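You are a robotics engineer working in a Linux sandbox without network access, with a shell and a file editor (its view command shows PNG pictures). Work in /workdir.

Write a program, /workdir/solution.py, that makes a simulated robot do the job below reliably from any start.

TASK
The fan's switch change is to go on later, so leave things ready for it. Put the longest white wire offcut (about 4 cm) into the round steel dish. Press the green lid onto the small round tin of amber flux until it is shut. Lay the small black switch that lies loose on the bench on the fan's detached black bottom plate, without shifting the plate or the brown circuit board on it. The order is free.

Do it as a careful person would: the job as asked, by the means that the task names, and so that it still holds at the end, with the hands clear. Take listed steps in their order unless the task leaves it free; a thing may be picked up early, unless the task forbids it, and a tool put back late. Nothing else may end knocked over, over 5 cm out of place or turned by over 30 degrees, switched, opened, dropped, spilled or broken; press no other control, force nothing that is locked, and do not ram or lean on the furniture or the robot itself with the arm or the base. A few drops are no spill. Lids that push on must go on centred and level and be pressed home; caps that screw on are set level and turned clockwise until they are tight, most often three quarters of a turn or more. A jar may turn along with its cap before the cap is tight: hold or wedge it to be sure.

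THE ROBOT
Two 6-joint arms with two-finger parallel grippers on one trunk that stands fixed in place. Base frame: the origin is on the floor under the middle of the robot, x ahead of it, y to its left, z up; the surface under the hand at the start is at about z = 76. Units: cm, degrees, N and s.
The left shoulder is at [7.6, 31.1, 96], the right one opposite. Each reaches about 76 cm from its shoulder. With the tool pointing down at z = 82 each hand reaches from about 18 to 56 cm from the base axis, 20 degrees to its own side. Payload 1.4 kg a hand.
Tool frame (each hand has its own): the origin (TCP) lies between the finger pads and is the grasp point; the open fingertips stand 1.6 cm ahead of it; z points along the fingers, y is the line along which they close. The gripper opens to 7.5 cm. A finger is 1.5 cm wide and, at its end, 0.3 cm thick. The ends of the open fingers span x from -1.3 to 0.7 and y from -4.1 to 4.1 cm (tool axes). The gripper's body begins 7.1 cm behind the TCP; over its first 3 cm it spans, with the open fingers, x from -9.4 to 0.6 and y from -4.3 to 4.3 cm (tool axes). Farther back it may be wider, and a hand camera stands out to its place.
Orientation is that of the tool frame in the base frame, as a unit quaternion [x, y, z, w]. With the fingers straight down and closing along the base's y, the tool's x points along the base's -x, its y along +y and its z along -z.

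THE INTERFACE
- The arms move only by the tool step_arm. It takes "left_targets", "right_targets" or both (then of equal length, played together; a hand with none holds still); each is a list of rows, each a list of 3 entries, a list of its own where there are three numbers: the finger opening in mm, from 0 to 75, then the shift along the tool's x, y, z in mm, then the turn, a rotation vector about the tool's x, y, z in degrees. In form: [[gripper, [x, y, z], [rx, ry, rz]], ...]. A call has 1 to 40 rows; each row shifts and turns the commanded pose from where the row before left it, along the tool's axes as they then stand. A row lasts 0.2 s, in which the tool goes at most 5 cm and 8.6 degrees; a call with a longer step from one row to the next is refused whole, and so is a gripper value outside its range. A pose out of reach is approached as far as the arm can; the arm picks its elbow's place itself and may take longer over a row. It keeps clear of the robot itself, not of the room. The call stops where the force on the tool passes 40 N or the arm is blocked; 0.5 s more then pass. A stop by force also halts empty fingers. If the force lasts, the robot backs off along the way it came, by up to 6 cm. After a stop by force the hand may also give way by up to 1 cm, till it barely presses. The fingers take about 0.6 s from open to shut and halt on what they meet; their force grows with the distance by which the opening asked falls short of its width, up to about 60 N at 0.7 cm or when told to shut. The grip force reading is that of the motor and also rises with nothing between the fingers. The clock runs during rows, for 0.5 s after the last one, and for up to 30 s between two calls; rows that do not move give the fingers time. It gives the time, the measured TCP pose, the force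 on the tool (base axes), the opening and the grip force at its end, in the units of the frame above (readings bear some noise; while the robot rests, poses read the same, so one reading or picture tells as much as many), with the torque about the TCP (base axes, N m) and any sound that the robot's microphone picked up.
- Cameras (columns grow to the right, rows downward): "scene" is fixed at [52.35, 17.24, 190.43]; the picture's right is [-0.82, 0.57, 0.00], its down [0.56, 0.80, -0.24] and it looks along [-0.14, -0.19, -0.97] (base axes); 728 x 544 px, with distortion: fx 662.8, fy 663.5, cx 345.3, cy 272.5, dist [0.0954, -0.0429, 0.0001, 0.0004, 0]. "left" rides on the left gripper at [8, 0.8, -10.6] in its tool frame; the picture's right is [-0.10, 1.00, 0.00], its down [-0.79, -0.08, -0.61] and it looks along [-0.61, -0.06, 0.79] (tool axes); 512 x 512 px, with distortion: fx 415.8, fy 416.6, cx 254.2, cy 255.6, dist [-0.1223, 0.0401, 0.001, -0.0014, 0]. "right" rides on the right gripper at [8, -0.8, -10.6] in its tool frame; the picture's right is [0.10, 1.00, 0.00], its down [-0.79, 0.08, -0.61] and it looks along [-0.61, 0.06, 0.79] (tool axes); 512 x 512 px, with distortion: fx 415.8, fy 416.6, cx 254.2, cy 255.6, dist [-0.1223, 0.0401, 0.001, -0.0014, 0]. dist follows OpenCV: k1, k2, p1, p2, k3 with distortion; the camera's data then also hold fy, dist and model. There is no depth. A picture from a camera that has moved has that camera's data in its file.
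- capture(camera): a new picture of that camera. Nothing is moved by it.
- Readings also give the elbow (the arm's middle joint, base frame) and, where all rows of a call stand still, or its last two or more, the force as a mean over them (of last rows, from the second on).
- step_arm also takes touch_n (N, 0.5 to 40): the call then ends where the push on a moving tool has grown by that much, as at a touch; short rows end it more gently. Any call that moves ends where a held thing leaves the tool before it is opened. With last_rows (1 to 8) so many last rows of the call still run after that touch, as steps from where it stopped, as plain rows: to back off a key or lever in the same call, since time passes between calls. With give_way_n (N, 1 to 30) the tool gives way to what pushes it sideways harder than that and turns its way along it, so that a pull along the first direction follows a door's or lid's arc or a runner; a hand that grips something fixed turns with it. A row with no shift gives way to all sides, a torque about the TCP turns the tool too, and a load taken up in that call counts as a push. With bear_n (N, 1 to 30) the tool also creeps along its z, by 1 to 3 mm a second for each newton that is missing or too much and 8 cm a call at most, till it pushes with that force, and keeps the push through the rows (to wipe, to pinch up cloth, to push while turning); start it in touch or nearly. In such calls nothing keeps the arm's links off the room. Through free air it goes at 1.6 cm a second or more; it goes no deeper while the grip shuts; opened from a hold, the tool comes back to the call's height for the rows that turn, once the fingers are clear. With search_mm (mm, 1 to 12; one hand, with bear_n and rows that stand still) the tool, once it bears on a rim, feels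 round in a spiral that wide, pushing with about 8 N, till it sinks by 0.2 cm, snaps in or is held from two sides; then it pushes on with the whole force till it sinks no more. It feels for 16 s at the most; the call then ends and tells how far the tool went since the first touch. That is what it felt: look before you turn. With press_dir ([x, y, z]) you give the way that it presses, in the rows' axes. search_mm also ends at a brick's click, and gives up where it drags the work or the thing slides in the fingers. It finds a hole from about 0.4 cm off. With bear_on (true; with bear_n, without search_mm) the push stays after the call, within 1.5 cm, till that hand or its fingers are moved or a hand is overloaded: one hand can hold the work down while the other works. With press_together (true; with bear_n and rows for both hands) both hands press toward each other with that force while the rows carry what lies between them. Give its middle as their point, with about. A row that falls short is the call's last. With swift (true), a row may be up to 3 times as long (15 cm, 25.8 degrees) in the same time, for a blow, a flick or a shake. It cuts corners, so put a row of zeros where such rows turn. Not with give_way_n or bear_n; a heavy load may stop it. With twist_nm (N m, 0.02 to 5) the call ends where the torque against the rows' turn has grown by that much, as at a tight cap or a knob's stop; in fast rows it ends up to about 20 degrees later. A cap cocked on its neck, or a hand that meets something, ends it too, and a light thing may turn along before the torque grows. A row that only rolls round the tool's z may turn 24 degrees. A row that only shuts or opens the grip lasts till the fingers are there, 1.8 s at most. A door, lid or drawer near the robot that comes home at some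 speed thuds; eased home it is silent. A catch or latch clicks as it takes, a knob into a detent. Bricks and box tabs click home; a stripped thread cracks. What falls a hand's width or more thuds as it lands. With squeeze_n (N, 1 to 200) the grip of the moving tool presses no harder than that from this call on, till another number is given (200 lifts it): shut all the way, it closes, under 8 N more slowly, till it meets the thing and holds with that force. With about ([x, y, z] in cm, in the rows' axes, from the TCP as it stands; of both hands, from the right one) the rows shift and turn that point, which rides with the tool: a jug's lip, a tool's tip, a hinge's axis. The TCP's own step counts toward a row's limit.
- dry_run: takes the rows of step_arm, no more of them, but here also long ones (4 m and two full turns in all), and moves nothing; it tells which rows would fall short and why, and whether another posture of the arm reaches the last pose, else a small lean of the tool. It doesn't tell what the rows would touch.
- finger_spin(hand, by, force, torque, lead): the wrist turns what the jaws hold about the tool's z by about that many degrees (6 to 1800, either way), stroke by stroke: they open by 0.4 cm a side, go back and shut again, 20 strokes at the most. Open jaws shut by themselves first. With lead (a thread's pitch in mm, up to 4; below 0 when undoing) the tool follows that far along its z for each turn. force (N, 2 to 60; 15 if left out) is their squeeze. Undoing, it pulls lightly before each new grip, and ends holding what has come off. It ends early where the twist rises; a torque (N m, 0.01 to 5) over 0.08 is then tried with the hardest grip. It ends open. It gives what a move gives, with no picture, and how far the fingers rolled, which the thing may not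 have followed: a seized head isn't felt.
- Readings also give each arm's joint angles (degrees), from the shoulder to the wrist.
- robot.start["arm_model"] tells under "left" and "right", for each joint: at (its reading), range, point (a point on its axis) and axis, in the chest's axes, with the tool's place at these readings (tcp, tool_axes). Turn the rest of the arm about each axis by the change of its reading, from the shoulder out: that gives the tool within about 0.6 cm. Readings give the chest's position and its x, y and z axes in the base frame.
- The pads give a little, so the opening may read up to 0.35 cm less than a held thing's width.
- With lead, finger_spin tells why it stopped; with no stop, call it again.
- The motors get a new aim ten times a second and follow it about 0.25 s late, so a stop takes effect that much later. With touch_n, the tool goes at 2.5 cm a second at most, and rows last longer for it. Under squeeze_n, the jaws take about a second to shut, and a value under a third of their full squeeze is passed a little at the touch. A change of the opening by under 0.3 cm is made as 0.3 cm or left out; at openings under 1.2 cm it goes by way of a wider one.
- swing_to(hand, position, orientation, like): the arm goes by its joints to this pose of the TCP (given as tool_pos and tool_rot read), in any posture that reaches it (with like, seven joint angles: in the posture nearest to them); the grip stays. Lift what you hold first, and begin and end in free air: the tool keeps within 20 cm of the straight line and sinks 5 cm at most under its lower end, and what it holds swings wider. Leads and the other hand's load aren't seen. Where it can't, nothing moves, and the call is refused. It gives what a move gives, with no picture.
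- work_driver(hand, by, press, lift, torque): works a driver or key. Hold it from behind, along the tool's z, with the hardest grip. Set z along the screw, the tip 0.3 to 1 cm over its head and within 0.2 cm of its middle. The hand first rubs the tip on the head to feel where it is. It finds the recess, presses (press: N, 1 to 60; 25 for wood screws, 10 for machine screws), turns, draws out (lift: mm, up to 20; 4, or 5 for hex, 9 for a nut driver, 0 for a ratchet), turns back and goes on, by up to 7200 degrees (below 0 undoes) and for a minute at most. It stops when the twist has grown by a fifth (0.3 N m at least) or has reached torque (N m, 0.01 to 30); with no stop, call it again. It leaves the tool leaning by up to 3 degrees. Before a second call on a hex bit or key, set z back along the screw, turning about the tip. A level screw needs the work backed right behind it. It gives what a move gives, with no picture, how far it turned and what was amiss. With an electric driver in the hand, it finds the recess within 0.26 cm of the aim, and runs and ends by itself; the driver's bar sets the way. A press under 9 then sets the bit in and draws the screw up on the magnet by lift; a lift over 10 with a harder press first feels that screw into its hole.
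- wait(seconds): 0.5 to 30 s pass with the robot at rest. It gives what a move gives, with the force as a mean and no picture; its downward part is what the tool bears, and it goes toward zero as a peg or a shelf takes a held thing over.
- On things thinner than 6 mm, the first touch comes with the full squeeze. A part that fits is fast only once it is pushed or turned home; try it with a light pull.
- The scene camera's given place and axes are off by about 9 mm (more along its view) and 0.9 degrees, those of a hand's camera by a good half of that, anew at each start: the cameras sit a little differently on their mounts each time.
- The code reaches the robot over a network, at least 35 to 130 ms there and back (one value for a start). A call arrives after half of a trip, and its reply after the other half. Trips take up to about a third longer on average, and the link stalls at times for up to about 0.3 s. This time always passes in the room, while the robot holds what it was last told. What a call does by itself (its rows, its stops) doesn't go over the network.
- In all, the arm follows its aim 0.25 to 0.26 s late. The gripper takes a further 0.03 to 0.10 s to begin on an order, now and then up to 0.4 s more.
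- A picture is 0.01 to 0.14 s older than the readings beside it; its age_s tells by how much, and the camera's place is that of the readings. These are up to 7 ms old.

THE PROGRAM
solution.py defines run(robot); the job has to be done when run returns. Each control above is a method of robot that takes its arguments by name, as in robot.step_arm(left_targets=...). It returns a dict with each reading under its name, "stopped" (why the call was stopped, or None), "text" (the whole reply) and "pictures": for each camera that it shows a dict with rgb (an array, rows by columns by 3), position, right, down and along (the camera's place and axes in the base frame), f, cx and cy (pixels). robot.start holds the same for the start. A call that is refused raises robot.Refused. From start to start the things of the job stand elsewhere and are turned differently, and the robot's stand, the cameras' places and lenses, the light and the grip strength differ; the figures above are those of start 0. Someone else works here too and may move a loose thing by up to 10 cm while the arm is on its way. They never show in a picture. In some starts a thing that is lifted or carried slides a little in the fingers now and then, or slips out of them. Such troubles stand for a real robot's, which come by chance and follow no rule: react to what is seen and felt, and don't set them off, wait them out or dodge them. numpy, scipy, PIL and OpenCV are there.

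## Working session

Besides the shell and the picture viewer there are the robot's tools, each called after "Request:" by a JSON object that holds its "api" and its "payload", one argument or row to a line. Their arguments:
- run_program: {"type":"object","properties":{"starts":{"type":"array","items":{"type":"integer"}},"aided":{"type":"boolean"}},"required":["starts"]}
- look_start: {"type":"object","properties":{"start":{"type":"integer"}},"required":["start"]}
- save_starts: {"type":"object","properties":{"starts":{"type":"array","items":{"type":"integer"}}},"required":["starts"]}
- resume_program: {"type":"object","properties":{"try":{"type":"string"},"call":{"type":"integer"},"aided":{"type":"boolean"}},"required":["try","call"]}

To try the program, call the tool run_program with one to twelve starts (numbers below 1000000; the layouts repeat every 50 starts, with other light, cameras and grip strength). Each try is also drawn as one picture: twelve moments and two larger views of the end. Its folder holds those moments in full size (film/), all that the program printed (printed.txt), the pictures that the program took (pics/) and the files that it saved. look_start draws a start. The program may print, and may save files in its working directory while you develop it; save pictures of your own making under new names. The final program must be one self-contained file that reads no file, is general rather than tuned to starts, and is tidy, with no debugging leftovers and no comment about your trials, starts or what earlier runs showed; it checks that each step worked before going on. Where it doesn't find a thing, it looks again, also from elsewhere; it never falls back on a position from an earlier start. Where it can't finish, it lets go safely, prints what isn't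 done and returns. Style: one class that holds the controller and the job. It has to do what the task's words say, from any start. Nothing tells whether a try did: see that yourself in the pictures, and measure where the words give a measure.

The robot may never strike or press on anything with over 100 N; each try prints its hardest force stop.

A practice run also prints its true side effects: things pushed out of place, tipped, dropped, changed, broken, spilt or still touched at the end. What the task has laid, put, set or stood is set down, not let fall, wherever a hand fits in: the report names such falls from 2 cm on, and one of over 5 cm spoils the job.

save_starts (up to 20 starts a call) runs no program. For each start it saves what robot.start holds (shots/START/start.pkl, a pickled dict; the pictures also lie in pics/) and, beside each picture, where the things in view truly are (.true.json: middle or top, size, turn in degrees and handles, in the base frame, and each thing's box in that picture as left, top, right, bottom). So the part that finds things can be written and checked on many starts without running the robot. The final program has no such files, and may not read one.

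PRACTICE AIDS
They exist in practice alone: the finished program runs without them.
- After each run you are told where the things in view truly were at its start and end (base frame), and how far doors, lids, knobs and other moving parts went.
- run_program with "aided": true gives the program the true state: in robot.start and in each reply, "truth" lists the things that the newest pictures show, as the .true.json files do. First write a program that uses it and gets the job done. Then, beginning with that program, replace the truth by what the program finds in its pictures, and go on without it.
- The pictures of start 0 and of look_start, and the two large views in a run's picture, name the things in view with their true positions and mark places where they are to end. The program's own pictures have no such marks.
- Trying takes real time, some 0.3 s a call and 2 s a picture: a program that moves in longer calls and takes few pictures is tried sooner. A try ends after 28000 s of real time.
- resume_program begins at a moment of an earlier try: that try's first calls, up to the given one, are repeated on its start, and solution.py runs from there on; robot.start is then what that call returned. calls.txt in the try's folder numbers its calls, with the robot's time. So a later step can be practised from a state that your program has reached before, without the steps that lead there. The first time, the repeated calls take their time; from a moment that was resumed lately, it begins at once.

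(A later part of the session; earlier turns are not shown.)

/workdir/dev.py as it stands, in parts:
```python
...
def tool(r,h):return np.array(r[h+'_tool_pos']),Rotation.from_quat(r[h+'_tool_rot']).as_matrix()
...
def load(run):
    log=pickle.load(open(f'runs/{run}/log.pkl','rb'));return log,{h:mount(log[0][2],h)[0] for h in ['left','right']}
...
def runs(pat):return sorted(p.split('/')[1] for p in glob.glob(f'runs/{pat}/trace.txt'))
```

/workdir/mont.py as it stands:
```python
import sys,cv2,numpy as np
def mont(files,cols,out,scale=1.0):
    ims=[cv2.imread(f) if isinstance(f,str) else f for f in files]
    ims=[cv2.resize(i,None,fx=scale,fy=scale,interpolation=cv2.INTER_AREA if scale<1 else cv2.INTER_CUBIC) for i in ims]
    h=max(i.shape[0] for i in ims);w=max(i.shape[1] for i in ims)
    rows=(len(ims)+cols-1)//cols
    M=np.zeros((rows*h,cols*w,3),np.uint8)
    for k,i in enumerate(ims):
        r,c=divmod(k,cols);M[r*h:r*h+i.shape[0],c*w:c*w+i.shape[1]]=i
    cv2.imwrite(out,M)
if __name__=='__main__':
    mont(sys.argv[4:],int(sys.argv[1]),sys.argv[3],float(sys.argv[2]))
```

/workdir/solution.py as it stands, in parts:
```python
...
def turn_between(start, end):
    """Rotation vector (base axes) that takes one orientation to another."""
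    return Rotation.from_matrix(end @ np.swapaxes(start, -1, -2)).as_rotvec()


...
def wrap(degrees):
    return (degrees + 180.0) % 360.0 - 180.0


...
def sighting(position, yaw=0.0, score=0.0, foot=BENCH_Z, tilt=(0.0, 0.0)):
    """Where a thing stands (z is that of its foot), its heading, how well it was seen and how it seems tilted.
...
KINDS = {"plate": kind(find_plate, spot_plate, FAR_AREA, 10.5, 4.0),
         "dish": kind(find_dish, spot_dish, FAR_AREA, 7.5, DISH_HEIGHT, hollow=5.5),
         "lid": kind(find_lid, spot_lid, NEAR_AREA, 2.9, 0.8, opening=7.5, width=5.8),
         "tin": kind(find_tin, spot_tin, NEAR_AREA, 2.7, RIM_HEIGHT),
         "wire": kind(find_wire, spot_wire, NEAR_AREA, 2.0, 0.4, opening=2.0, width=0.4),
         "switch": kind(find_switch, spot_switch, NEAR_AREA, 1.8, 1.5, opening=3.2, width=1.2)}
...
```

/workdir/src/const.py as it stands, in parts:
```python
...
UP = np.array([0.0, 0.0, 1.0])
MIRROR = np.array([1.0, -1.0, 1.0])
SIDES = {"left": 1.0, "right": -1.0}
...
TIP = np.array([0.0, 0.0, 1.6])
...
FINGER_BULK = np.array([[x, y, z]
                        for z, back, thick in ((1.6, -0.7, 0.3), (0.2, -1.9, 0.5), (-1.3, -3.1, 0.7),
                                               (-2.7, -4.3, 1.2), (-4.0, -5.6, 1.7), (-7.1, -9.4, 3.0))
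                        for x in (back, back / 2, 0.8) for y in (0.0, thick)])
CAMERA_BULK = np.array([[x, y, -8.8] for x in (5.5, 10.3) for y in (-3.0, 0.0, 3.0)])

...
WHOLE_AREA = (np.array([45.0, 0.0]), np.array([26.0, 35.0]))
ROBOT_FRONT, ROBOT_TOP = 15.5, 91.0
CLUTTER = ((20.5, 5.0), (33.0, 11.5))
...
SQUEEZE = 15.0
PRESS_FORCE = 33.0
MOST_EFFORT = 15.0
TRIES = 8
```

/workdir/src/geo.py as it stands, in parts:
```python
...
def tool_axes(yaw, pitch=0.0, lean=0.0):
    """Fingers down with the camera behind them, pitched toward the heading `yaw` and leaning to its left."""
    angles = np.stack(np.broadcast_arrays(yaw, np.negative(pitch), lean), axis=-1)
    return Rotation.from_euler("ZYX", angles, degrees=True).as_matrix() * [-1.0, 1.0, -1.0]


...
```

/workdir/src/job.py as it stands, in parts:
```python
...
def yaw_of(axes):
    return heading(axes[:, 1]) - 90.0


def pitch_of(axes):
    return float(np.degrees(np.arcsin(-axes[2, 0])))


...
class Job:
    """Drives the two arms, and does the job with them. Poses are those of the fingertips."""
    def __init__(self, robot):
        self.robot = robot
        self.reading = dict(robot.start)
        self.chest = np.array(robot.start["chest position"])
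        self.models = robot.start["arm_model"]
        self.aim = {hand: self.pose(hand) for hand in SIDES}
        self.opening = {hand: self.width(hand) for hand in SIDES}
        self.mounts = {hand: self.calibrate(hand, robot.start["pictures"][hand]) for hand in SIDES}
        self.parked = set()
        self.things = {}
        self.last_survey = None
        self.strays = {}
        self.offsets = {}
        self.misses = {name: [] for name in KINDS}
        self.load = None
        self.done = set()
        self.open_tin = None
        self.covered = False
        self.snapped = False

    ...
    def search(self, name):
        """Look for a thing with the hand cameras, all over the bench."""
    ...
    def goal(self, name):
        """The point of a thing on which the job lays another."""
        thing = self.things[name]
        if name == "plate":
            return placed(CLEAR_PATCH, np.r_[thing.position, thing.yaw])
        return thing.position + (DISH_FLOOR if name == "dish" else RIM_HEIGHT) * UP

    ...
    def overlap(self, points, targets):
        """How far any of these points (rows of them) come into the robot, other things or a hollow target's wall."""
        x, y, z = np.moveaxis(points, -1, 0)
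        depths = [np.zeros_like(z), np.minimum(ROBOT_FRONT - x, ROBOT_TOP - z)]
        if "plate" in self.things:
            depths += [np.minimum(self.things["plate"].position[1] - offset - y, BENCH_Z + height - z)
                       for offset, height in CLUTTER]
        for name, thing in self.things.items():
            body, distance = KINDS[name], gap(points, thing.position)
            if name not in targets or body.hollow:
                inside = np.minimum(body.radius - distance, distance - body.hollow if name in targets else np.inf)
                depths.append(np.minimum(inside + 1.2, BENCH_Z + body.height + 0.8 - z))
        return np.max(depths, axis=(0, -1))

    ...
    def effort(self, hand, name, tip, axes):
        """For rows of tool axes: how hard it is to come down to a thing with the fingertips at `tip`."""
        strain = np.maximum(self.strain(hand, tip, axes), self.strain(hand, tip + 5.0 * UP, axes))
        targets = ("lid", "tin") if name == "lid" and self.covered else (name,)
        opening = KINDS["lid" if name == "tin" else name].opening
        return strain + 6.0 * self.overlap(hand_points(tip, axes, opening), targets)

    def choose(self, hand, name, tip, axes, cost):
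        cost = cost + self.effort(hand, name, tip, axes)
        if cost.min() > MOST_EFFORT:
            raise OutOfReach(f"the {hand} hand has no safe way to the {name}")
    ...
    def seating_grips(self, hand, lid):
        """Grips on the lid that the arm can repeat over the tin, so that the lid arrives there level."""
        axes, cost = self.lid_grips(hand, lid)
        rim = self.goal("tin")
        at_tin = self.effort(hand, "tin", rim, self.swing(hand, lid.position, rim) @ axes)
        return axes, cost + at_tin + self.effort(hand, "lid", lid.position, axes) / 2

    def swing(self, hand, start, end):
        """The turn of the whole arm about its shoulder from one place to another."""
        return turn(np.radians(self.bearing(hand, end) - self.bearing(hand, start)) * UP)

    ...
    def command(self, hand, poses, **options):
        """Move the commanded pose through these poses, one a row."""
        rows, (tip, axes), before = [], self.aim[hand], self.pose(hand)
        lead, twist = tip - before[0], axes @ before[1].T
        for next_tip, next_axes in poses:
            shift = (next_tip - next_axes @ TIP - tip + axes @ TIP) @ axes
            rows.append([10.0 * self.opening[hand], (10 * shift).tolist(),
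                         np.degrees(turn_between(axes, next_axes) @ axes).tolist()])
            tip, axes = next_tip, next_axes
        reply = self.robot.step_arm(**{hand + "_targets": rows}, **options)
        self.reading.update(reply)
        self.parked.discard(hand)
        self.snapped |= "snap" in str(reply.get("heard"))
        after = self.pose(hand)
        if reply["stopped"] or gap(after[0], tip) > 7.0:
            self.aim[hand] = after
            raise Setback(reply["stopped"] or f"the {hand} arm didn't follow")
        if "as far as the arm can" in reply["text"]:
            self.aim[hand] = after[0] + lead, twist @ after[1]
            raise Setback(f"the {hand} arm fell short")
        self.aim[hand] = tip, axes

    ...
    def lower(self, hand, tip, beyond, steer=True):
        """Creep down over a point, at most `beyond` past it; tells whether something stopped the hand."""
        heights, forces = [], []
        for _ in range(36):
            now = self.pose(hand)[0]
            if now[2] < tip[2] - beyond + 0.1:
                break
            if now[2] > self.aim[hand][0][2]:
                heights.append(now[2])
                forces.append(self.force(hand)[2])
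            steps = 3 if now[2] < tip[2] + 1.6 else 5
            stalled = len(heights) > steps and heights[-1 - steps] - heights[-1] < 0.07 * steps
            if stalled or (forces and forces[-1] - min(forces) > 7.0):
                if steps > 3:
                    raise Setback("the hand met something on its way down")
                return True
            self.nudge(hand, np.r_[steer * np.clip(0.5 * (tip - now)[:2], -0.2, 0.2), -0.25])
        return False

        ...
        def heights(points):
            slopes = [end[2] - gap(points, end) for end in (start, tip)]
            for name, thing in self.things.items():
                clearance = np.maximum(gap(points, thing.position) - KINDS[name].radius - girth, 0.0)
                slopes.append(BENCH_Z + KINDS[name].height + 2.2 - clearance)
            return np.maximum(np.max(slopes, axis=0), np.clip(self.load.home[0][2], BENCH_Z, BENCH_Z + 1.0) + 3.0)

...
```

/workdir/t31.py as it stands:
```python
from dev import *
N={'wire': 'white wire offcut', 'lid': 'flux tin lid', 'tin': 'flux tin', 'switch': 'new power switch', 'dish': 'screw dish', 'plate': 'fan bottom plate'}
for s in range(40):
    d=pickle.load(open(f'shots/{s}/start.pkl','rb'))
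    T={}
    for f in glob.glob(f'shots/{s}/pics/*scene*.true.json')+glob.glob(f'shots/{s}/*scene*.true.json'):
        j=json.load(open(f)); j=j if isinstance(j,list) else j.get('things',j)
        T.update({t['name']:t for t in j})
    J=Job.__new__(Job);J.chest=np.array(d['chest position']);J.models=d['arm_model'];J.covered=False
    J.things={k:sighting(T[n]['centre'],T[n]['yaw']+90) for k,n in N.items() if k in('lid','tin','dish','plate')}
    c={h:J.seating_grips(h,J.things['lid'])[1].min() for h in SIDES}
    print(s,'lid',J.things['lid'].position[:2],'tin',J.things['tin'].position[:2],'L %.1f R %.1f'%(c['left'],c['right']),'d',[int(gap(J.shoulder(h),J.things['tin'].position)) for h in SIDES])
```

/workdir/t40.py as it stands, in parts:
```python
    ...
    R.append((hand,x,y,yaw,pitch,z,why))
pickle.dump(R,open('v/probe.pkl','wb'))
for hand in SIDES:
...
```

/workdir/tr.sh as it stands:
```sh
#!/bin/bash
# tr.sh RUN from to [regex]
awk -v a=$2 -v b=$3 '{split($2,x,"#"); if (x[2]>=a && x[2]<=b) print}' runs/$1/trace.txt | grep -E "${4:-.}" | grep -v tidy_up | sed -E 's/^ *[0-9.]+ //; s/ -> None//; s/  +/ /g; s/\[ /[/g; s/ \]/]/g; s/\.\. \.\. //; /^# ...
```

```bash
cd /workdir && cat > t41.py <<'EOF'
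from dev import *
from scipy.optimize import minimize
R=[r for r in pickle.load(open('v/probe.pkl','rb')) if r[6]=='ok' or 'body' in r[6]]
A=tool_axes(np.array([r[3] for r in R]),np.array([r[4] for r in R],float));X=np.array([r[1] for r in R]);Z=np.array([max(r[5]+.25,72.5) for r in R])
def dense(P):  # convex combos along edges
    Q=[P]
    for t in (.25,.5,.75): Q.append((P[:,None]*t+P[None]*(1-t)).reshape(-1,3))
    return np.vstack(Q)
def pred(F,T,cam=CAMERA_BULK,fing=FINGER_BULK,dn=False):
    f=fing+[0,3.75,0]
    if dn: P=np.vstack([dense(f),dense(f)*MIRROR,dense(cam)])
    else: P=np.vstack([f,f*MIRROR,cam])
    W=(P-TIP)@np.swapaxes(A,1,2)
    inside=X[:,None]+W[...,0]<F
    return np.maximum(np.where(inside,T-W[...,2],0).max(axis=1),72.5)
for dn in (False,True):
  for F in (15.5,16,16.3,16.6,17,17.5):
    for T in (85,85.5,86):
        e=pred(F,T,dn=dn)-Z
        print(dn,F,T,'rms %.2f'%e.std(),'mean %.2f'%e.mean(),'under>1: %d'%(e<-1).sum(),'over>2: %d'%(e>2).sum(),'worst under %.1f'%e.min())
e=pred(16.6,85.5,dn=True)-Z
for r,x in zip(R,e):
    if abs(x)>2.0: print(r[:6],'%.1f'%x)
EOF
python3 t41.py
```

```text
False 15.5 85 rms 2.27 mean -0.81 under>1: 112 over>2: 10 worst under -9.0
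False 15.5 85.5 rms 2.27 mean -0.45 under>1: 108 over>2: 37 worst under -8.5
False 15.5 86 rms 2.29 mean -0.10 under>1: 97 over>2: 85 worst under -8.0
False 16 85 rms 1.89 mean -0.32 under>1: 100 over>2: 17 worst under -6.0
False 16 85.5 rms 1.89 mean 0.06 under>1: 87 over>2: 44 worst under -5.5
False 16 86 rms 1.91 mean 0.44 under>1: 65 over>2: 92 worst under -5.0
False 16.3 85 rms 1.78 mean 0.03 under>1: 81 over>2: 27 worst under -4.6
False 16.3 85.5 rms 1.80 mean 0.43 under>1: 57 over>2: 54 worst under -4.1
False 16.3 86 rms 1.83 mean 0.83 under>1: 34 over>2: 102 worst under -3.6
False 16.6 85 rms 1.73 mean 0.31 under>1: 43 over>2: 35 worst under -4.6
False 16.6 85.5 rms 1.76 mean 0.71 under>1: 28 over>2: 62 worst under -4.1
False 16.6 86 rms 1.81 mean 1.12 under>1: 23 over>2: 110 worst under -3.6
False 17 85 rms 1.73 mean 0.69 under>1: 26 over>2: 52 worst under -4.5
False 17 85.5 rms 1.77 mean 1.11 under>1: 21 over>2: 83 worst under -4.0
False 17 86 rms 1.83 mean 1.53 under>1: 17 over>2: 139 worst under -3.5
False 17.5 85 rms 1.99 mean 1.21 under>1: 12 over>2: 81 worst under -3.6
False 17.5 85.5 rms 2.04 mean 1.64 under>1: 12 over>2: 113 worst under -3.1
False 17.5 86 rms 2.10 mean 2.07 under>1: 11 over>2: 173 worst under -2.6
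True 15.5 85 rms 1.79 mean -0.44 under>1: 109 over>2: 10 worst under -7.2
True 15.5 85.5 rms 1.81 mean -0.09 under>1: 89 over>2: 37 worst under -7.2
True 15.5 86 rms 1.87 mean 0.27 under>1: 58 over>2: 85 worst under -7.2
True 16 85 rms 1.40 mean 0.06 under>1: 64 over>2: 17 worst under -3.8
True 16 85.5 rms 1.43 mean 0.44 under>1: 30 over>2: 44 worst under -3.8
True 16 86 rms 1.49 mean 0.82 under>1: 18 over>2: 92 worst under -3.8
True 16.3 85 rms 1.41 mean 0.40 under>1: 24 over>2: 28 worst under -3.0
True 16.3 85.5 rms 1.46 mean 0.80 under>1: 8 over>2: 55 worst under -2.5
True 16.3 86 rms 1.53 mean 1.20 under>1: 6 over>2: 102 worst under -2.2
True 16.6 85 rms 1.45 mean 0.70 under>1: 12 over>2: 38 worst under -2.6
True 16.6 85.5 rms 1.51 mean 1.11 under>1: 5 over>2: 65 worst under -2.2
True 16.6 86 rms 1.59 mean 1.51 under>1: 3 over>2: 119 worst under -2.2
True 17 85 rms 1.60 mean 1.08 under>1: 4 over>2: 61 worst under -2.0
True 17 85.5 rms 1.66 mean 1.50 under>1: 2 over>2: 97 worst under -1.5
True 17 86 rms 1.75 mean 1.91 under>1: 0 over>2: 154 worst under -1.0
True 17.5 85 rms 1.95 mean 1.55 under>1: 0 over>2: 97 worst under -0.8
True 17.5 85.5 rms 2.01 mean 1.98 under>1: 0 over>2: 139 worst under -0.3
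True 17.5 86 rms 2.08 mean 2.41 under>1: 0 over>2: 204 worst under 0.0
('left', 19.0, 8.0, -14.42077312751099, 0, np.float64(73.5)) 3.0
('left', 19.0, 8.0, 15.57922687248901, 0, np.float64(73.5)) 5.2
('left', 21.0, 8.0, -40.71312302279104, 0, np.float64(73.5)) 5.2
('left', 21.0, 8.0, -25.713123022791038, 10, np.float64(75.0)) 3.6
('left', 21.0, 8.0, -10.713123022791038, 20, np.float64(77.0)) 2.0
('left', 21.0, 8.0, 4.286876977208962, 20, np.float64(77.0)) 2.0
('left', 21.0, 8.0, 34.28687697720896, 0, np.float64(73.5)) 3.0
('left', 23.0, 8.0, -157.30575953331083, 30, np.float64(74.5)) -2.2
('left', 23.0, 8.0, -82.30575953331083, 0, 0) 5.1
('left', 23.0, 8.0, -82.30575953331083, 10, 0) 5.7
('left', 23.0, 8.0, -67.30575953331083, 0, 0) 4.3
('left', 23.0, 8.0, -67.30575953331083, 10, 0) 6.4
('left', 23.0, 8.0, -52.305759533310834, 0, 0) 2.6
('left', 23.0, 8.0, -52.305759533310834, 10, np.float64(75.0)) 2.6
('left', 23.0, 8.0, -37.305759533310834, 20, np.float64(77.0)) 2.0
('left', 23.0, 8.0, -22.305759533310834, 20, np.float64(77.0)) 2.0
('left', 23.0, 8.0, -7.305759533310834, 20, np.float64(77.0)) 2.0
('left', 23.0, 8.0, 7.694240466689166, 20, np.float64(77.0)) 2.0
('left', 23.0, 8.0, 22.694240466689166, 20, np.float64(77.0)) 2.0
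('left', 23.0, 8.0, 37.694240466689166, 20, np.float64(77.0)) 2.0
('left', 23.0, 8.0, 52.694240466689166, 10, np.float64(75.0)) 2.6
('left', 25.0, 8.0, -139.1849161251184, 20, np.float64(76.0)) -2.1
('left', 25.0, 8.0, -109.1849161251184, 10, 0) 3.0
('left', 25.0, 8.0, -64.1849161251184, 20, 0) 6.8
('left', 25.0, 8.0, -64.1849161251184, 30, 0) 9.1
('left', 25.0, 8.0, -49.18491612511841, 0, 0) 2.6
('left', 25.0, 8.0, -49.18491612511841, 10, 0) 4.5
('left', 25.0, 8.0, -49.18491612511841, 20, np.float64(76.5)) 2.5
('left', 25.0, 8.0, -34.18491612511841, 0, 0) 2.6
('left', 25.0, 8.0, -34.18491612511841, 20, np.float64(77.0)) 2.0
('left', 25.0, 8.0, -19.184916125118413, 20, np.float64(77.0)) 2.0
('left', 25.0, 8.0, -4.184916125118413, 20, np.float64(77.0)) 2.0
('left', 25.0, 8.0, 10.815083874881587, 20, np.float64(77.0)) 2.0
('left', 25.0, 8.0, 25.815083874881587, 20, np.float64(77.0)) 2.0
('left', 25.0, 8.0, 40.81508387488159, 0, 0) 2.6
('left', 25.0, 8.0, 40.81508387488159, 20, np.float64(77.0)) 2.0
('left', 25.0, 8.0, 55.81508387488159, 10, 0) 4.5
('left', 25.0, 8.0, 55.81508387488159, 20, np.float64(76.5)) 2.5
('left', 25.0, 8.0, 55.81508387488159, 30, np.float64(79.0)) 2.4
('left', 27.0, 8.0, -121.33221985386965, 0, 0) 4.3
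('left', 27.0, 8.0, -46.33221985386964, 10, 0) 4.5
('left', 27.0, 8.0, -46.33221985386964, 20, 0) 6.8
('left', 27.0, 8.0, -46.33221985386964, 30, np.float64(78.5)) 2.9
('left', 27.0, 8.0, -31.33221985386964, 10, np.float64(73.5)) 3.3
('left', 27.0, 8.0, -31.33221985386964, 20, np.float64(77.0)) 2.0
('left', 27.0, 8.0, -16.33221985386964, 0, 0) 2.6
('left', 27.0, 8.0, -16.33221985386964, 10, np.float64(74.5)) 2.3
('left', 27.0, 8.0, -16.33221985386964, 20, np.float64(77.0)) 2.0
('left', 27.0, 8.0, -1.3322198538696384, 20, np.float64(77.0)) 2.0
('left', 27.0, 8.0, 13.667780146130362, 0, 0) 2.6
('left', 27.0, 8.0, 13.667780146130362, 20, np.float64(77.0)) 2.0
('left', 27.0, 8.0, 28.66778014613036, 0, 0) 2.6
('left', 27.0, 8.0, 28.66778014613036, 10, np.float64(74.5)) 2.3
('left', 27.0, 8.0, 28.66778014613036, 20, np.float64(77.0)) 2.0
('left', 27.0, 8.0, 43.66778014613036, 10, 0) 4.5
('left', 27.0, 8.0, 43.66778014613036, 20, np.float64(76.5)) 2.5
('left', 27.0, 8.0, 43.66778014613036, 30, np.float64(79.0)) 2.4
('right', 25.0, -5.0, -37.23483398157467, 0, 0) 2.6
('right', 25.0, -5.0, 52.76516601842533, 30, np.float64(79.0)) 2.4
('right', 27.0, -5.0, -40.0302592718897, 10, np.float64(73.0)) 3.8
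('right', 27.0, -5.0, -10.030259271889697, 0, 0) 2.6
('right', 27.0, -5.0, -10.030259271889697, 20, np.float64(77.0)) 2.0
('right', 27.0, -5.0, 19.969740728110303, 0, 0) 2.6
('right', 27.0, -5.0, 19.969740728110303, 10, np.float64(74.5)) 2.3
('right', 27.0, -5.0, 19.969740728110303, 20, np.float64(77.0)) 2.0
('right', 27.0, -5.0, 49.9697407281103, 20, 0) 6.8
('right', 27.0, -5.0, 49.9697407281103, 30, 0) 9.1
```

```bash
cd /workdir && cat >> t41.py <<'EOF'
print('----')
from scipy.optimize import differential_evolution
def mk(p):
    F,T,cx,cy,cz,th=p
    cam=np.array([[x,y,cz] for x in (5.5,cx) for y in (-cy,0,cy)])
    f=FINGER_BULK.copy(); f[(f[:,2]<-7)&(f[:,1]>0),1]=th
    return F,T,cam,f
def cost(p):
    e=pred(*mk(p),dn=True)-Z
    return np.minimum(np.abs(e),3).mean()
r=differential_evolution(cost,[(15.5,17.5),(84.5,86.5),(8.5,11.5),(1,4),(-11,-8),(1.5,3.2)],seed=1,maxiter=25,popsize=8)
print(r.x,r.fun)
e=pred(*mk(r.x),dn=True)-Z
for q,x in zip(R,e):
    if abs(x)>2.0: print(q[:6],'%.1f'%x)
EOF
time python3 t41.py | sed -n '/----/,$p'; python3 t31.py
```

```text
----
[ 16.15  85.8    8.95   2.23 -10.69   2.7 ] 0.2741212497380005
('left', 21.0, 8.0, -25.713123022791038, 10, np.float64(75.0)) 2.1
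('left', 23.0, 8.0, -157.30575953331083, 30, np.float64(74.5)) -2.2
('left', 23.0, 8.0, -142.30575953331083, 30, np.float64(75.5)) -2.2
('left', 23.0, 8.0, -97.30575953331083, 30, np.float64(75.5)) -2.2
('left', 25.0, 8.0, -139.1849161251184, 20, np.float64(76.0)) -3.8
('left', 25.0, 8.0, -124.1849161251184, 20, np.float64(75.5)) -3.2
('left', 27.0, 8.0, 28.66778014613036, 10, np.float64(74.5)) -2.2
('left', 27.0, 8.0, 43.66778014613036, 20, np.float64(76.5)) -4.2
0 lid [ 33.8 -19.1] tin [24.2  2.9] L 2.2 R 0.0 d [32, 37]
1 lid [41.9  6. ] tin [27.7 -2.1] L 0.0 R 0.5 d [38, 35]
2 lid [27.9 -5.2] tin [29.1  8.5] L 0.0 R 0.1 d [31, 44]
3 lid [26.4 -7.2] tin [32.  21.2] L 0.0 R 3.1 d [27, 57]
4 lid [37.3 -1.2] tin [37.5 12.8] L 0.0 R 1.3 d [35, 53]
5 lid [ 35.1 -14.2] tin [32.1 24.2] L 1.6 R 4.2 d [26, 60]
6 lid [23.9 -6.9] tin [35.5  9.3] L 0.0 R 0.4 d [36, 49]
7 lid [ 25.5 -12.8] tin [22.8  9.6] L 0.3 R 0.0 d [26, 43]
8 lid [ 38.1 -20.7] tin [31.3  6.7] L 3.8 R 0.1 d [34, 44]
9 lid [ 30.7 -11.7] tin [30.2  3.7] L 0.2 R 0.0 d [35, 41]
10 lid [27.5  1.6] tin [32.  18.8] L 0.0 R 1.8 d [28, 55]
11 lid [ 30.3 -14.8] tin [39.5  7.8] L 0.5 R 0.8 d [40, 50]
12 lid [ 36.4 -18.1] tin [23.6 13.6] L 4.9 R 0.1 d [24, 47]
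13 lid [ 32.4 -20.1] tin [36.3 -4.8] L 2.1 R 0.0 d [46, 39]
14 lid [ 26.8 -13.5] tin [32.8 -3.7] L 0.2 R 0.0 d [43, 37]
15 lid [32.7 -5.1] tin [46.8  9.3] L 0.1 R 2.3 d [45, 56]
16 lid [ 23.7 -10.3] tin [35.2  1.1] L 0.0 R 0.0 d [41, 42]
17 lid [40.5 -4.7] tin [29.3  1.5] L 0.3 R 0.0 d [36, 39]
18 lid [38.8  2.9] tin [25.2 -1.4] L 0.0 R 0.1 d [36, 34]
19 lid [44.8 -5.4] tin [28.3  0. ] L 0.8 R 0.1 d [37, 37]
20 lid [37.3  6.5] tin [23.   9.6] L 0.0 R 0.1 d [26, 43]
21 lid [ 30.4 -16.5] tin [41.6 -6.3] L 0.8 R 0.0 d [50, 42]
22 lid [ 26.9 -11.1] tin [31.9 12.9] L 0.1 R 0.6 d [31, 50]
23 lid [23.6 -9.1] tin [29.  25.4] L 0.2 R 7.0 d [23, 59]
24 lid [ 33.2 -10.7] tin [37.4  5.5] L 0.3 R 0.2 d [39, 47]
25 lid [ 30.7 -13.9] tin [27.8 -1.5] L 0.4 R 0.0 d [38, 35]
26 lid [ 27.  -18.4] tin [35.9  4. ] L 0.9 R 0.3 d [39, 45]
27 lid [38.  -0.6] tin [50.4 15.2] L 0.1 R inf d [46, 63]
28 lid [ 31.7 -11.3] tin [26.2 17.3] L 0.7 R 0.8 d [23, 51]
29 lid [26.5 -2.4] tin [37.8 20.4] L 0.0 R 3.7 d [33, 59]
30 lid [ 26.6 -15. ] tin [35.6 19.3] L 0.3 R 3.9 d [31, 57]
31 lid [42.7  3.6] tin [39.4 26.5] L 0.0 R inf d [33, 65]
32 lid [28.7 -3.7] tin [34.1  7.8] L 0.0 R 0.1 d [35, 47]
33 lid [ 40.5 -19.7] tin [39.5 19.8] L 3.8 R 3.8 d [35, 60]
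34 lid [ 38.3 -18.4] tin [43.6 -1.5] L 2.4 R 0.1 d [49, 47]
35 lid [ 32.3 -15.7] tin [38.  12.7] L 0.9 R 1.6 d [36, 53]
36 lid [ 33.2 -11.2] tin [45.2  3.8] L 0.3 R 0.8 d [47, 51]
37 lid [27. -7.] tin [29.6  8.8] L 0.0 R 0.1 d [31, 45]
38 lid [ 26.5 -15.6] tin [35.  15.7] L 0.4 R 2.4 d [32, 54]
39 lid [35.2  5.3] tin [26.9 24.4] L 0.4 R 3.1 d [21, 58]
real	1m6.731s
user	0m49.365s
sys	0m15.274s
```

```bash
cd /workdir && cat > t42.py <<'EOF'
from dev import *
out=[]
for r in runs('0*'):
    if r[:3] in ('015','017','019','020','022'): continue
    L=open(f'runs/{r}/trace.txt').read().split('\n')
    for name in ('lid','tin','wire','switch'):
        P=[]
        for l in L:
            if ' survey ' in l:
                m=re.search(name+r' \[\s*([-\d.]+)\s+([-\d.]+)',l)
                if m:P.append((float(m.group(1)),float(m.group(2))))
        P=np.array(P)
        if len(P)>1:
            d=np.linalg.norm(np.diff(P,axis=0),axis=1)
            for i in np.flatnonzero((d>4)&(d<11)): out.append((P[i+1][0],r,name,P[i],P[i+1]))
for o in sorted(out,key=lambda o:o[0]):print(o[1:])
print()
for r in runs('01[468]*')+runs('021*'):
    log=pickle.load(open(f'runs/{r}/log.pkl','rb'))
    L=open(f'runs/{r}/trace.txt').read().split('\n')
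    i=[k for k,l in enumerate(L) if 'heard: snap' in l]
    if not i: continue
    n=int(re.search(r'#(\d+)',L[i[0]]).group(1));l=[x for x in L[:i[0]] if ' lower ' in x][-1]
    m=int(re.search(r'#(\d+)',l).group(1));g=re.search(r'tip \[\s*([-\d.]+)\s+([-\d.]+)\s+([-\d.]+)\s*\] lag ([-\d.]+)',l)
    h='left' if 'left' in l else 'right'
    print(r,'x',g.group(1),'zcmd at snap ~%.1f'%(float(g.group(3))-float(g.group(4))-.35*(n-m)),'F',np.round(np.linalg.norm(log[n-1][2][h+'_wrist_force'])))
EOF
python3 t42.py
```

```text
('018_start52', 'lid', array([26.4, -4.6]), array([ 22.8, -11.4]))
('009_start3', 'switch', array([23.95, -5.95]), array([23.65,  4.55]))
('009_start3', 'switch', array([23.65,  4.55]), array([23.95, -5.95]))
('009_start3', 'switch', array([23.95,  4.25]), array([23.95, -5.8 ]))
('009_start4', 'switch', array([30.85, -4.6 ]), array([24.55, -2.5 ]))
('013_start19', 'switch', array([24.85,  1.85]), array([24.55, -7.15]))
('013_start16', 'lid', array([ 24.4, -11.4]), array([ 27.6, -15. ]))
('021_start82', 'lid', array([29.2, -2.2]), array([ 30.2, -11.6]))
('009_start3', 'lid', array([30.2, -6.8]), array([ 31.8, -16.2]))
('014_start20', 'wire', array([39.58, 18.31]), array([31.91, 13.05]))
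('013_start18', 'wire', array([42.01, 11.95]), array([33.75,  9.54]))
('016_start31', 'wire', array([41.65, 11.25]), array([34.49,  8.73]))
('014_start17', 'wire', array([43.34, 16.2 ]), array([36.5 , 15.25]))
('016_start27', 'wire', array([41.14, 20.21]), array([36.6 , 17.81]))
('008_start2', 'switch', array([ 31.  , -14.05]), array([ 37.6 , -14.95]))
('018_start37', 'wire', array([37.4 , 11.95]), array([38.6,  6. ]))
('013_start17', 'wire', array([43.33, 16.19]), array([38.61,  8.86]))
('014_start22', 'wire', array([42.9, 19.1]), array([39.77,  9.71]))
('009_start5', 'wire', array([48.77, 20.05]), array([40.56, 22.74]))
('021_start59', 'wire', array([46.73, 11.81]), array([41.2, 14.4]))
('014_start24', 'wire', array([50.56,  5.  ]), array([41.33,  1.14]))
('014_start12', 'wire', array([43.48,  2.59]), array([41.38,  9.86]))
('021_start56', 'wire', array([44.58, 22.77]), array([42.6, 31.8]))
('021_start60', 'switch', array([36.85, -6.7 ]), array([43.6, -8.4]))
('018_start54', 'wire', array([35.24,  5.26]), array([44.2,  5. ]))
('010_start9', 'wire', array([46.96, 15.56]), array([45.22, 21.24]))
('009_start0', 'wire', array([41.06, 17.83]), array([45.31, 25.97]))
('013_start13', 'wire', array([35.34,  7.61]), array([45.41,  8.88]))
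('013_start12', 'switch', array([ 39.1 , -22.15]), array([ 45.85, -25.3 ]))
('010_start5', 'wire', array([48.76, 20.05]), array([46.47, 26.37]))
('013_start19', 'switch', array([ 40.3 , -22.45]), array([ 48.85, -24.85]))

014_start12 x 22.97 zcmd at snap ~68.2 F 15.0
014_start17 x 28.88 zcmd at snap ~73.8 F 16.0
014_start19 x 28.77 zcmd at snap ~74.3 F 19.0
014_start20 x 23.03 zcmd at snap ~72.1 F 19.0
014_start21 x 41.35 zcmd at snap ~72.3 F 16.0
014_start22 x 32.07 zcmd at snap ~74.2 F 16.0
014_start24 x 37.74 zcmd at snap ~72.3 F 20.0
014_start25 x 28.09 zcmd at snap ~74.8 F 15.0
016_start23 x 29.53 zcmd at snap ~75.7 F 16.0
016_start27 x 51.04 zcmd at snap ~73.0 F 12.0
016_start30 x 35.61 zcmd at snap ~76.2 F 19.0
016_start31 x 38.45 zcmd at snap ~73.5 F 18.0
016_start32 x 34.06 zcmd at snap ~75.3 F 12.0
016_start33 x 39.55 zcmd at snap ~74.8 F 14.0
016_start34 x 44.07 zcmd at snap ~72.4 F 13.0
016_start35 x 38.35 zcmd at snap ~73.7 F 18.0
018_start36 x 45.63 zcmd at snap ~71.2 F 22.0
018_start37 x 29.99 zcmd at snap ~73.2 F 19.0
018_start38 x 35.11 zcmd at snap ~73.7 F 17.0
018_start39 x 27.48 zcmd at snap ~75.8 F 18.0
018_start52 x 29.49 zcmd at snap ~73.7 F 19.0
018_start53 x 32.55 zcmd at snap ~75.8 F 14.0
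018_start54 x 37.68 zcmd at snap ~74.6 F 14.0
018_start65 x 47.28 zcmd at snap ~73.1 F 12.0
021_start55 x 32.79 zcmd at snap ~75.1 F 16.0
021_start56 x 35.68 zcmd at snap ~75.2 F 13.0
021_start57 x 22.25 zcmd at snap ~74.4 F 14.0
021_start58 x 31.25 zcmd at snap ~71.4 F 20.0
021_start59 x 29.82 zcmd at snap ~75.1 F 13.0
021_start60 x 32.3 zcmd at snap ~75.8 F 13.0
021_start80 x 36.48 zcmd at snap ~75.0 F 15.0
021_start82 x 33.98 zcmd at snap ~75.0 F 16.0
```

```bash
cd /workdir && cat > t43.py <<'EOF'
from dev import *
log=pickle.load(open('runs/021_start57/log.pkl','rb'))
for a,b in ((101,113),(124,138)):
  for i in range(a,b):
    n,k,r=log[i]
    if n=='step_arm':
        p,R=tool(r,'left');print(i,(p+R@TIP),'F',r['left_wrist_force'],'w',r['left_gripper_width'],np.round(np.sum([x[1] for x in k['left_targets']],axis=0),1))
  print()
EOF
python3 t43.py; grep -h "XX" runs/0{14,16,18,21}_*/trace.txt | sed -E 's/^ *[0-9.]+ #[0-9]+ //' | sort | uniq -c | sort -rn; ./tr.sh 018_start52 0 400 'lid' 200 | head -30
```

```text
101 [ 24.39 -15.53  78.82] F [0.8, 0.2, 1.1] w 7.46 [ 3.6 -2.2 22. ]
103 [ 24.3  -15.34  78.34] F [2.4, -6.2, 0.5] w 7.46 [ 1.5 -1.4  2.3]
104 [ 24.29 -15.43  78.25] F [0.9, -2.2, 1.6] w 7.46 [ 0.6 -0.8  2.4]
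105 [ 24.16 -15.25  77.83] F [0.6, -1.2, 0.5] w 7.46 [ 1.  -0.8  2.4]
106 [ 24.16 -15.18  77.57] F [1.5, -1.2, 2.0] w 7.46 [ 0.2 -0.1  2.5]
107 [ 24.15 -15.18  77.57] F [0.7, -0.8, 0.5] w 7.46 [-0.1 -0.   2.5]
108 [ 24.17 -15.26  77.53] F [-0.2, 1.3, 0.5] w 7.46 [-0.1  0.   2.5]
109 [ 24.2  -15.3   77.37] F [-1.1, 2.2, 1.0] w 7.46 [ 0.3 -0.1  2.5]
110 [ 24.12 -15.17  77.42] F [-0.6, 3.4, 0.7] w 7.46 [-0.7  0.2 -6. ]
111 [ 24.13 -15.18  77.43] F [0.6, -0.1, -0.3] w 6.77 [-0. -0. -0.]
112 [ 24.1  -15.13  77.42] F [-0.7, 0.1, 0.7] w 0.0 [-0. -0. -0.]

124 [ 24.37 -15.45  79.28] F [-1.4, 7.1, 1.2] w 7.49 [ 3.3 -2.2 21.7]
126 [ 24.32 -15.42  78.99] F [0.4, -1.6, 1.9] w 7.49 [ 1.3 -0.9  2.3]
127 [ 24.26 -15.31  78.67] F [0.6, -1.4, 1.5] w 7.49 [ 1.2 -0.7  2.3]
128 [ 24.32 -15.37  78.48] F [-0.3, -0.5, 1.6] w 7.49 [ 0.7 -0.3  2.4]
129 [ 24.24 -15.27  78.16] F [0.5, -1.5, 2.2] w 7.49 [ 1.  -0.6  2.4]
130 [ 24.2  -15.14  77.9 ] F [0.3, -0.4, 2.0] w 7.49 [ 0.6 -0.2  2.4]
131 [ 24.25 -15.19  77.85] F [1.5, -1.6, 2.0] w 7.49 [-0.   0.2  2.5]
132 [ 24.22 -15.13  77.53] F [-0.8, 2.2, 1.8] w 7.49 [ 0.2 -0.1  2.5]
133 [ 24.15 -15.15  77.17] F [-0.9, 3.6, 1.1] w 7.49 [-0.1  0.1  2.5]
134 [ 24.14 -15.08  76.78] F [-0.7, 4.7, 0.6] w 7.49 [0.  0.4 2.5]
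135 [ 24.2  -15.15  76.62] F [-2.7, 6.0, 0.9] w 7.49 [-0.3  0.5  2.6]
136 [ 24.24 -15.14  76.61] F [-1.5, 5.6, 1.6] w 7.49 [0.  0.2 2.5]
137 [ 24.17 -15.17  76.58] F [-2.7, 6.4, 3.0] w 7.49 [-0.1 -0.   2.5]

     10 XX sight Setback("the wire isn't where it was")
      5 XX sight Setback("the switch isn't where it was")
      2 XX sight Setback("the lid isn't where it was")
      2 XX lower Setback('the left arm fell short')
      1 XX seat_lid Setback("the tin wasn't felt under the lid")
      1 XX press_lid Setback('the right arm fell short')
      1 XX pick Setback("the wire isn't where the grip was planned for")
      1 XX pick Setback("the lid didn't stay in the fingers")
      1 XX choose OutOfReach('the left hand has no safe way to the lid')
      1 XX carry Setback('stopped in row 12 (left hand): the held thing left the tool; the commanded pose is now the measured one')
#3 survey plate [58.7 -10.7 76.] y21 s0.92; dish [53.6 22.4 76.] y0 s0.75; lid [26.4 -4.6 76.] y0 s0.42; tin [27.8 9. 76.] y0 s0.98; wire [33.68 16.1 76.] y-152 s0.53; switch [29.95 -14.2 76.] y0 s0.1
#48 survey plate [58.7 -10.7 76.] y21 s0.93; dish [53.8 22.4 76.] y0 s0.75; lid [26.4 -4.6 76.] y0 s0.42; tin [27.8 9. 76.] y0 s0.98; switch [29.95 -14.2 76.] y0 s0.14
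#95 survey plate [58.7 -10.7 76.] y21 s0.92; dish [53.6 22.4 76.] y0 s0.75; lid [26.4 -4.6 76.] y0 s0.42; tin [27.8 9. 76.] y0 s0.98
#95 choose left lid [26.4 -4.6 85.] -> <-59,10,0>
#98 sight lid view 9.00 -> [28.03 -6.6 76.48] y0 s1.00 t[-1.76 -1.35] 
#98 choose left lid [28.03 -6.6 76.48] -> <-59,2,0>
#100 sight lid view 2.50 -> [27.95 -6.37 76.35] y0 s1.00 t[0.22 -0.32] 
#102 XX sight Setback("the lid isn't where it was")
#105 survey plate [58.7 -10.7 76.] y21 s0.93; dish [53.8 22.4 76.] y0 s0.74; lid [22.8 -11.4 76.] y0 s0.43; tin [27.8 9. 76.] y0 s0.98
#105 choose left lid [22.8 -11.4 85.] -> <-68,10,0>
#108 sight lid view 9.00 -> [24.12 -13.85 76.68] y0 s1.00 t[-2.41 -1.54] 
#108 choose left lid [24.12 -13.85 76.68] -> <-68,8,1>
#110 sight lid view 2.50 -> [24.12 -13.67 76.65] y0 s1.00 t[-0.7 -0.92] 
#112 sight lid view 2.50 -> [23.95 -13.6 76.63] y0 s1.00 t[-0.76 -1.35] 
#114 sight lid view 2.50 -> [23.83 -13.58 76.57] y0 s0.98 t[-1.54 -1.05] 
#126 sight lid view 2.50 -> [23.83 -13.58 76.03] y0 s0.98 t[-1.5 -1.02] 
#130 pick left lid .. tip [23.65 -13.22 78.9] lag -0.85 w 5.74 F -1.6
#134 lid_over_rim left [29.26 7.61 77.92] -> [29.22 7.55 81.84 -0.01 -0.03] [29.23 7.67 77.93] tip [29.28 7.53 82.11] lag -0.13 w 5.74 F -2.1 askew 1.6
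#137 lid_over_rim left [29.23 7.67 77.93] -> [29.23 7.68 80.88 -0.02 -0.04] [29.21 7.67 77.94] tip [29.3 7.65 81.13] lag 0.36 w 5.74 F 0.9 askew 1.9
#140 lid_over_rim left [29.21 7.67 77.94] -> [29.21 7.67 79.89 -0.02 -0.04] [29.16 7.67 77.94] tip [29.29 7.63 80.12] lag 0.52 w 5.74 F 1.9 askew 2.0
#154 seat_lid left tip [28.8 8.11 80.91] lag -0.44 w 7.10 F -2.6
#155 sight lid view 2.50 -> [29.22 7.74 77.73] y0 s1.00 t[-6.93 -1.51] 
#180 press_lid left tip [29.24 7.52 81.07] lag -0.44 w 0.00 F -3.3
```

```bash
cd /workdir && rm -rf src_v3 && cp -r src src_v3 && python3 - <<'EOF'
import re
def sub(f,a,b):
    s=open(f).read(); assert s.count(a)==1,(f,a,s.count(a)); open(f,'w').write(s.replace(a,b))
sub('src/const.py',"for x in (5.5, 10.3) for y in (-3.0, 0.0, 3.0)]","for x in (5.5, 9.0) for y in (-2.3, 0.0, 2.3)]")
sub('src/const.py',"ROBOT_FRONT, ROBOT_TOP = 15.5, 91.0","ROBOT_FRONT, ROBOT_TOP = 16.5, 88.0")
sub('src/const.py',"PRESS_FORCE = 33.0\n","PRESS_FORCE, PRESS_DEPTH = 33.0, 3.0\n")
sub('src/job.py','''        """How far any of these points (rows of them) come into the robot, other things or a hollow target's wall."""
        x, y, z = np.moveaxis(points, -1, 0)
        depths = [np.zeros_like(z), np.minimum(ROBOT_FRONT - x, ROBOT_TOP - z)]
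''','''        """How far any of these points (rows of them) come into the robot, other things or a hollow target's wall.

        At the tin the hand needs more room over the robot, as it presses by aiming deeper.
        """
        x, y, z = np.moveaxis(points, -1, 0)
        depths = [np.zeros_like(z), np.minimum(ROBOT_FRONT - x, ROBOT_TOP + PRESS_DEPTH * (targets == ("tin",)) - z)]
''')
sub('src/job.py','''        """For rows of tool axes: how hard it is to come down to a thing with the fingertips at `tip`."""
        strain = np.maximum(self.strain(hand, tip, axes), self.strain(hand, tip + 5.0 * UP, axes))
''','''        """For rows of tool axes: how hard it is to come down to a thing with the fingertips at `tip`.

        Poses like those of which the arm has fallen short count as harder.
        """
        strain = np.maximum(self.strain(hand, tip, axes), self.strain(hand, tip + 5.0 * UP, axes))
        for missed_tip, missed_axes in self.shortfalls[hand]:
            apart = np.degrees(np.linalg.norm(turn_between(missed_axes, axes), axis=-1))
            strain += 5.0 * np.exp(-(apart / 15.0) ** 2 - (np.linalg.norm(missed_tip - tip) / 10.0) ** 2)
''')
sub('src/job.py','''        self.misses = {name: [] for name in KINDS}
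''','''        self.misses = {name: [] for name in KINDS}
        self.shortfalls = {hand: [] for hand in SIDES}
''')
sub('src/job.py','''            self.aim[hand] = after[0] + lead, twist @ after[1]
''','''            self.aim[hand] = after[0] + lead, twist @ after[1]
            self.shortfalls[hand].append((tip, axes))
''')
sub('src/job.py','''            stalled = len(heights) > steps and heights[-1 - steps] - heights[-1] < 0.07 * steps
''','''            descents = -np.diff(heights)[-steps:]
            stalled = len(descents) == steps and descents.mean() < 0.07 and descents[-1] < 0.1
''')
EOF
./build.sh && awk 'length>120' solution.py; cat > t44.py <<'EOF'
from dev import *
d=pickle.load(open('shots/7/start.pkl','rb'))
J=Job.__new__(Job);J.chest=np.array(d['chest position']);J.models=d['arm_model'];J.covered=False;J.shortfalls={h:[] for h in SIDES}
def dense(P):
    return np.vstack([P]+[(P[:,None]*t+P[None]*(1-t)).reshape(-1,3) for t in (.25,.5,.75)])
f0=FINGER_BULK.copy(); f0[(f0[:,2]<-7)&(f0[:,1]>0),1]=2.7
def zlim(x,A,op):
    f=dense(f0+[0,op/2,0]);cam=dense(np.array([[a,b,-10.69] for a in (5.5,8.95) for b in (-2.23,0,2.23)]))
    W=(np.vstack([f,f*MIRROR,cam])-TIP)@A.T
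    return np.where(x+W[:,0]<16.15+.3,85.8-W[:,2],0).max()
for lid,tin in [((24.5,-15.7),(x,7.4)) for x in (21.5,22,22.5,23,24,25,26,27)]+[((x,-12),(32,8)) for x in (20,21,21.5,22,23,24,25)]+[((36.4,-18.1),(x,13.6)) for x in (22,23,24)]+[((33.8,-19.1),(x,2.9)) for x in (22,23,24)]+[((37,6),(x,24)) for x in (22,24)]:
    J.things={'lid':sighting(lid),'tin':sighting(tin),'dish':sighting((55,22)),'plate':sighting((60.4,-11.4),22)}
    s=''
    for h in SIDES:
        A,c=J.seating_grips(h,J.things['lid']);c=c+J.effort(h,'lid',J.things['lid'].position,A);i=c.argmin();B=J.swing(h,J.things['lid'].position,J.goal('tin'))@A[i]
        s+=' | %s c%5.1f lid<%4.0f,%2.0f> z%4.0f tin<%4.0f,%2.0f> z%4.0f %4.0f'%(h[0],c[i],wrap(yaw_of(A[i])),pitch_of(A[i]),zlim(lid[0],A[i],7.5),wrap(yaw_of(B)),pitch_of(B),zlim(tin[0],B,5.9),zlim(tin[0],B,0))
    print(lid,tin,s)
for name,g in (('switch',J.switch_grips),('wire',J.wire_grips)):
  for x in (21.5,23,25):
    s=''
    for yaw in range(0,180,30):
        J.things={name:sighting((x,-5 if name=='switch' else 12),yaw),'dish':sighting((55,22)),'plate':sighting((60.4,-11.4),22)};h='right' if name=='switch' else 'left'
        A,c=g(h,J.things[name]);c=c+J.effort(h,name,J.things[name].position,A);i=c.argmin()
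        s+=' | c%4.1f <%4.0f,%3.0f> z%3.0f'%(c[i],wrap(yaw_of(A[i])),pitch_of(A[i]),zlim(x,A[i],KINDS[name].opening))
    print(name,x,s)
EOF
python3 t44.py
```

```text
(24.5, -15.7) (21.5, 7.4)  | l c 10.4 lid<-143,30> z   0 tin<-131,30> z  78    0 | r c 11.2 lid<  53, 0> z   0 tin<  82,-0> z  79    0
(24.5, -15.7) (22, 7.4)  | l c  9.3 lid< -98,10> z   0 tin< -85,10> z  78    0 | r c  8.2 lid<  53, 0> z   0 tin<  82,-0> z  77    0
(24.5, -15.7) (22.5, 7.4)  | l c  6.4 lid< -83, 5> z   0 tin< -69, 5> z   0    0 | r c  5.2 lid<  53, 0> z   0 tin<  81,-0> z   0    0
(24.5, -15.7) (23, 7.4)  | l c  3.3 lid< -83, 5> z   0 tin< -68, 5> z   0    0 | r c  2.1 lid<  53, 0> z   0 tin<  81,-0> z   0    0
(24.5, -15.7) (24, 7.4)  | l c  0.5 lid< -83,10> z   0 tin< -66,10> z   0    0 | r c  0.4 lid<  53, 0> z   0 tin<  79,-0> z   0    0
(24.5, -15.7) (25, 7.4)  | l c  0.4 lid< -83,10> z   0 tin< -65,10> z   0    0 | r c  0.4 lid<  53, 0> z   0 tin<  78,-0> z   0    0
(24.5, -15.7) (26, 7.4)  | l c  0.4 lid< -68,10> z   0 tin< -48,10> z   0    0 | r c  0.4 lid<  53, 0> z   0 tin<  77,-0> z   0    0
(24.5, -15.7) (27, 7.4)  | l c  0.3 lid< -68,10> z   0 tin< -47,10> z   0    0 | r c  0.4 lid<  53, 0> z   0 tin<  76,-0> z   0    0
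(20, -12) (32, 8)  | l c  6.3 lid<-162,30> z  80 tin<-130,30> z   0    0 | r c 15.5 lid<  37, 0> z  82 tin<  41,-0> z   0    0
(21, -12) (32, 8)  | l c  4.8 lid<-160,30> z  77 tin<-130,30> z   0    0 | r c 10.9 lid< 140,30> z  80 tin< 146,30> z   0    0
(21.5, -12) (32, 8)  | l c  4.3 lid<-145,30> z  78 tin<-115,30> z   0    0 | r c  6.7 lid< 139,30> z  80 tin< 146,30> z   0    0
(22, -12) (32, 8)  | l c  4.0 lid<-129,30> z  79 tin<-100,30> z   0    0 | r c  5.6 lid< 138,30> z  77 tin< 146,30> z   0    0
(23, -12) (32, 8)  | l c  0.6 lid< -68,-0> z   0 tin< -40,-0> z   0    0 | r c  0.7 lid<  62, 0> z   0 tin<  71,-0> z   0    0
(24, -12) (32, 8)  | l c  0.1 lid< -67, 5> z   0 tin< -40, 5> z   0    0 | r c  0.5 lid<  60, 5> z   0 tin<  71, 5> z   0    0
(25, -12) (32, 8)  | l c  0.1 lid< -66, 5> z   0 tin< -40, 5> z   0    0 | r c  0.4 lid<  58, 5> z   0 tin<  71, 5> z   0    0
(36.4, -18.1) (22, 13.6)  | l c 14.0 lid<-103,30> z   0 tin< -91,30> z  79    0 | r c  7.2 lid< 111,30> z   0 tin< 160,30> z   0    0
(36.4, -18.1) (23, 13.6)  | l c  8.3 lid<-103,30> z   0 tin< -89,30> z   0    0 | r c  1.8 lid<  21, 0> z   0 tin<  69,-0> z   0    0
(36.4, -18.1) (24, 13.6)  | l c  6.1 lid<-103,30> z   0 tin< -87,30> z   0    0 | r c  0.1 lid<  21, 5> z   0 tin<  68, 5> z   0    0
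(33.8, -19.1) (22, 2.9)  | l c  9.9 lid<-105,30> z   0 tin<-104,30> z  77    0 | r c  5.5 lid<  21, 0> z   0 tin<  64,-0> z  74   74
(33.8, -19.1) (23, 2.9)  | l c  5.4 lid< -90,25> z   0 tin< -88,25> z   0    0 | r c  0.0 lid<  21, 0> z   0 tin<  63,-0> z   0    0
(33.8, -19.1) (24, 2.9)  | l c  2.9 lid< -90,25> z   0 tin< -86,25> z   0    0 | r c  0.0 lid<  21, 0> z   0 tin<  61,-0> z   0    0
(37, 6) (22, 24)  | l c  7.9 lid< -83,-0> z   0 tin< -66,-0> z  74   74 | r c  9.3 lid<  79,30> z   0 tin< 103,30> z  77    0
(37, 6) (24, 24)  | l c  1.5 lid< -83,-0> z   0 tin< -63,-0> z   0    0 | r c  2.4 lid<  64,25> z   0 tin<  87,25> z   0    0Traceback (most recent call last):
  File "/workdir/t44.py", line 23, in <module>
    A,c=g(h,J.things[name]);c=c+J.effort(h,name,J.things[name].position,A);i=c.argmin()
        ~^^^^^^^^^^^^^^^^^^
  File "job", line 325, in switch_grips
  File "job", line 274, in carrier
  File "job", line 201, in need
AttributeError: 'Job' object has no attribute 'misses'
```

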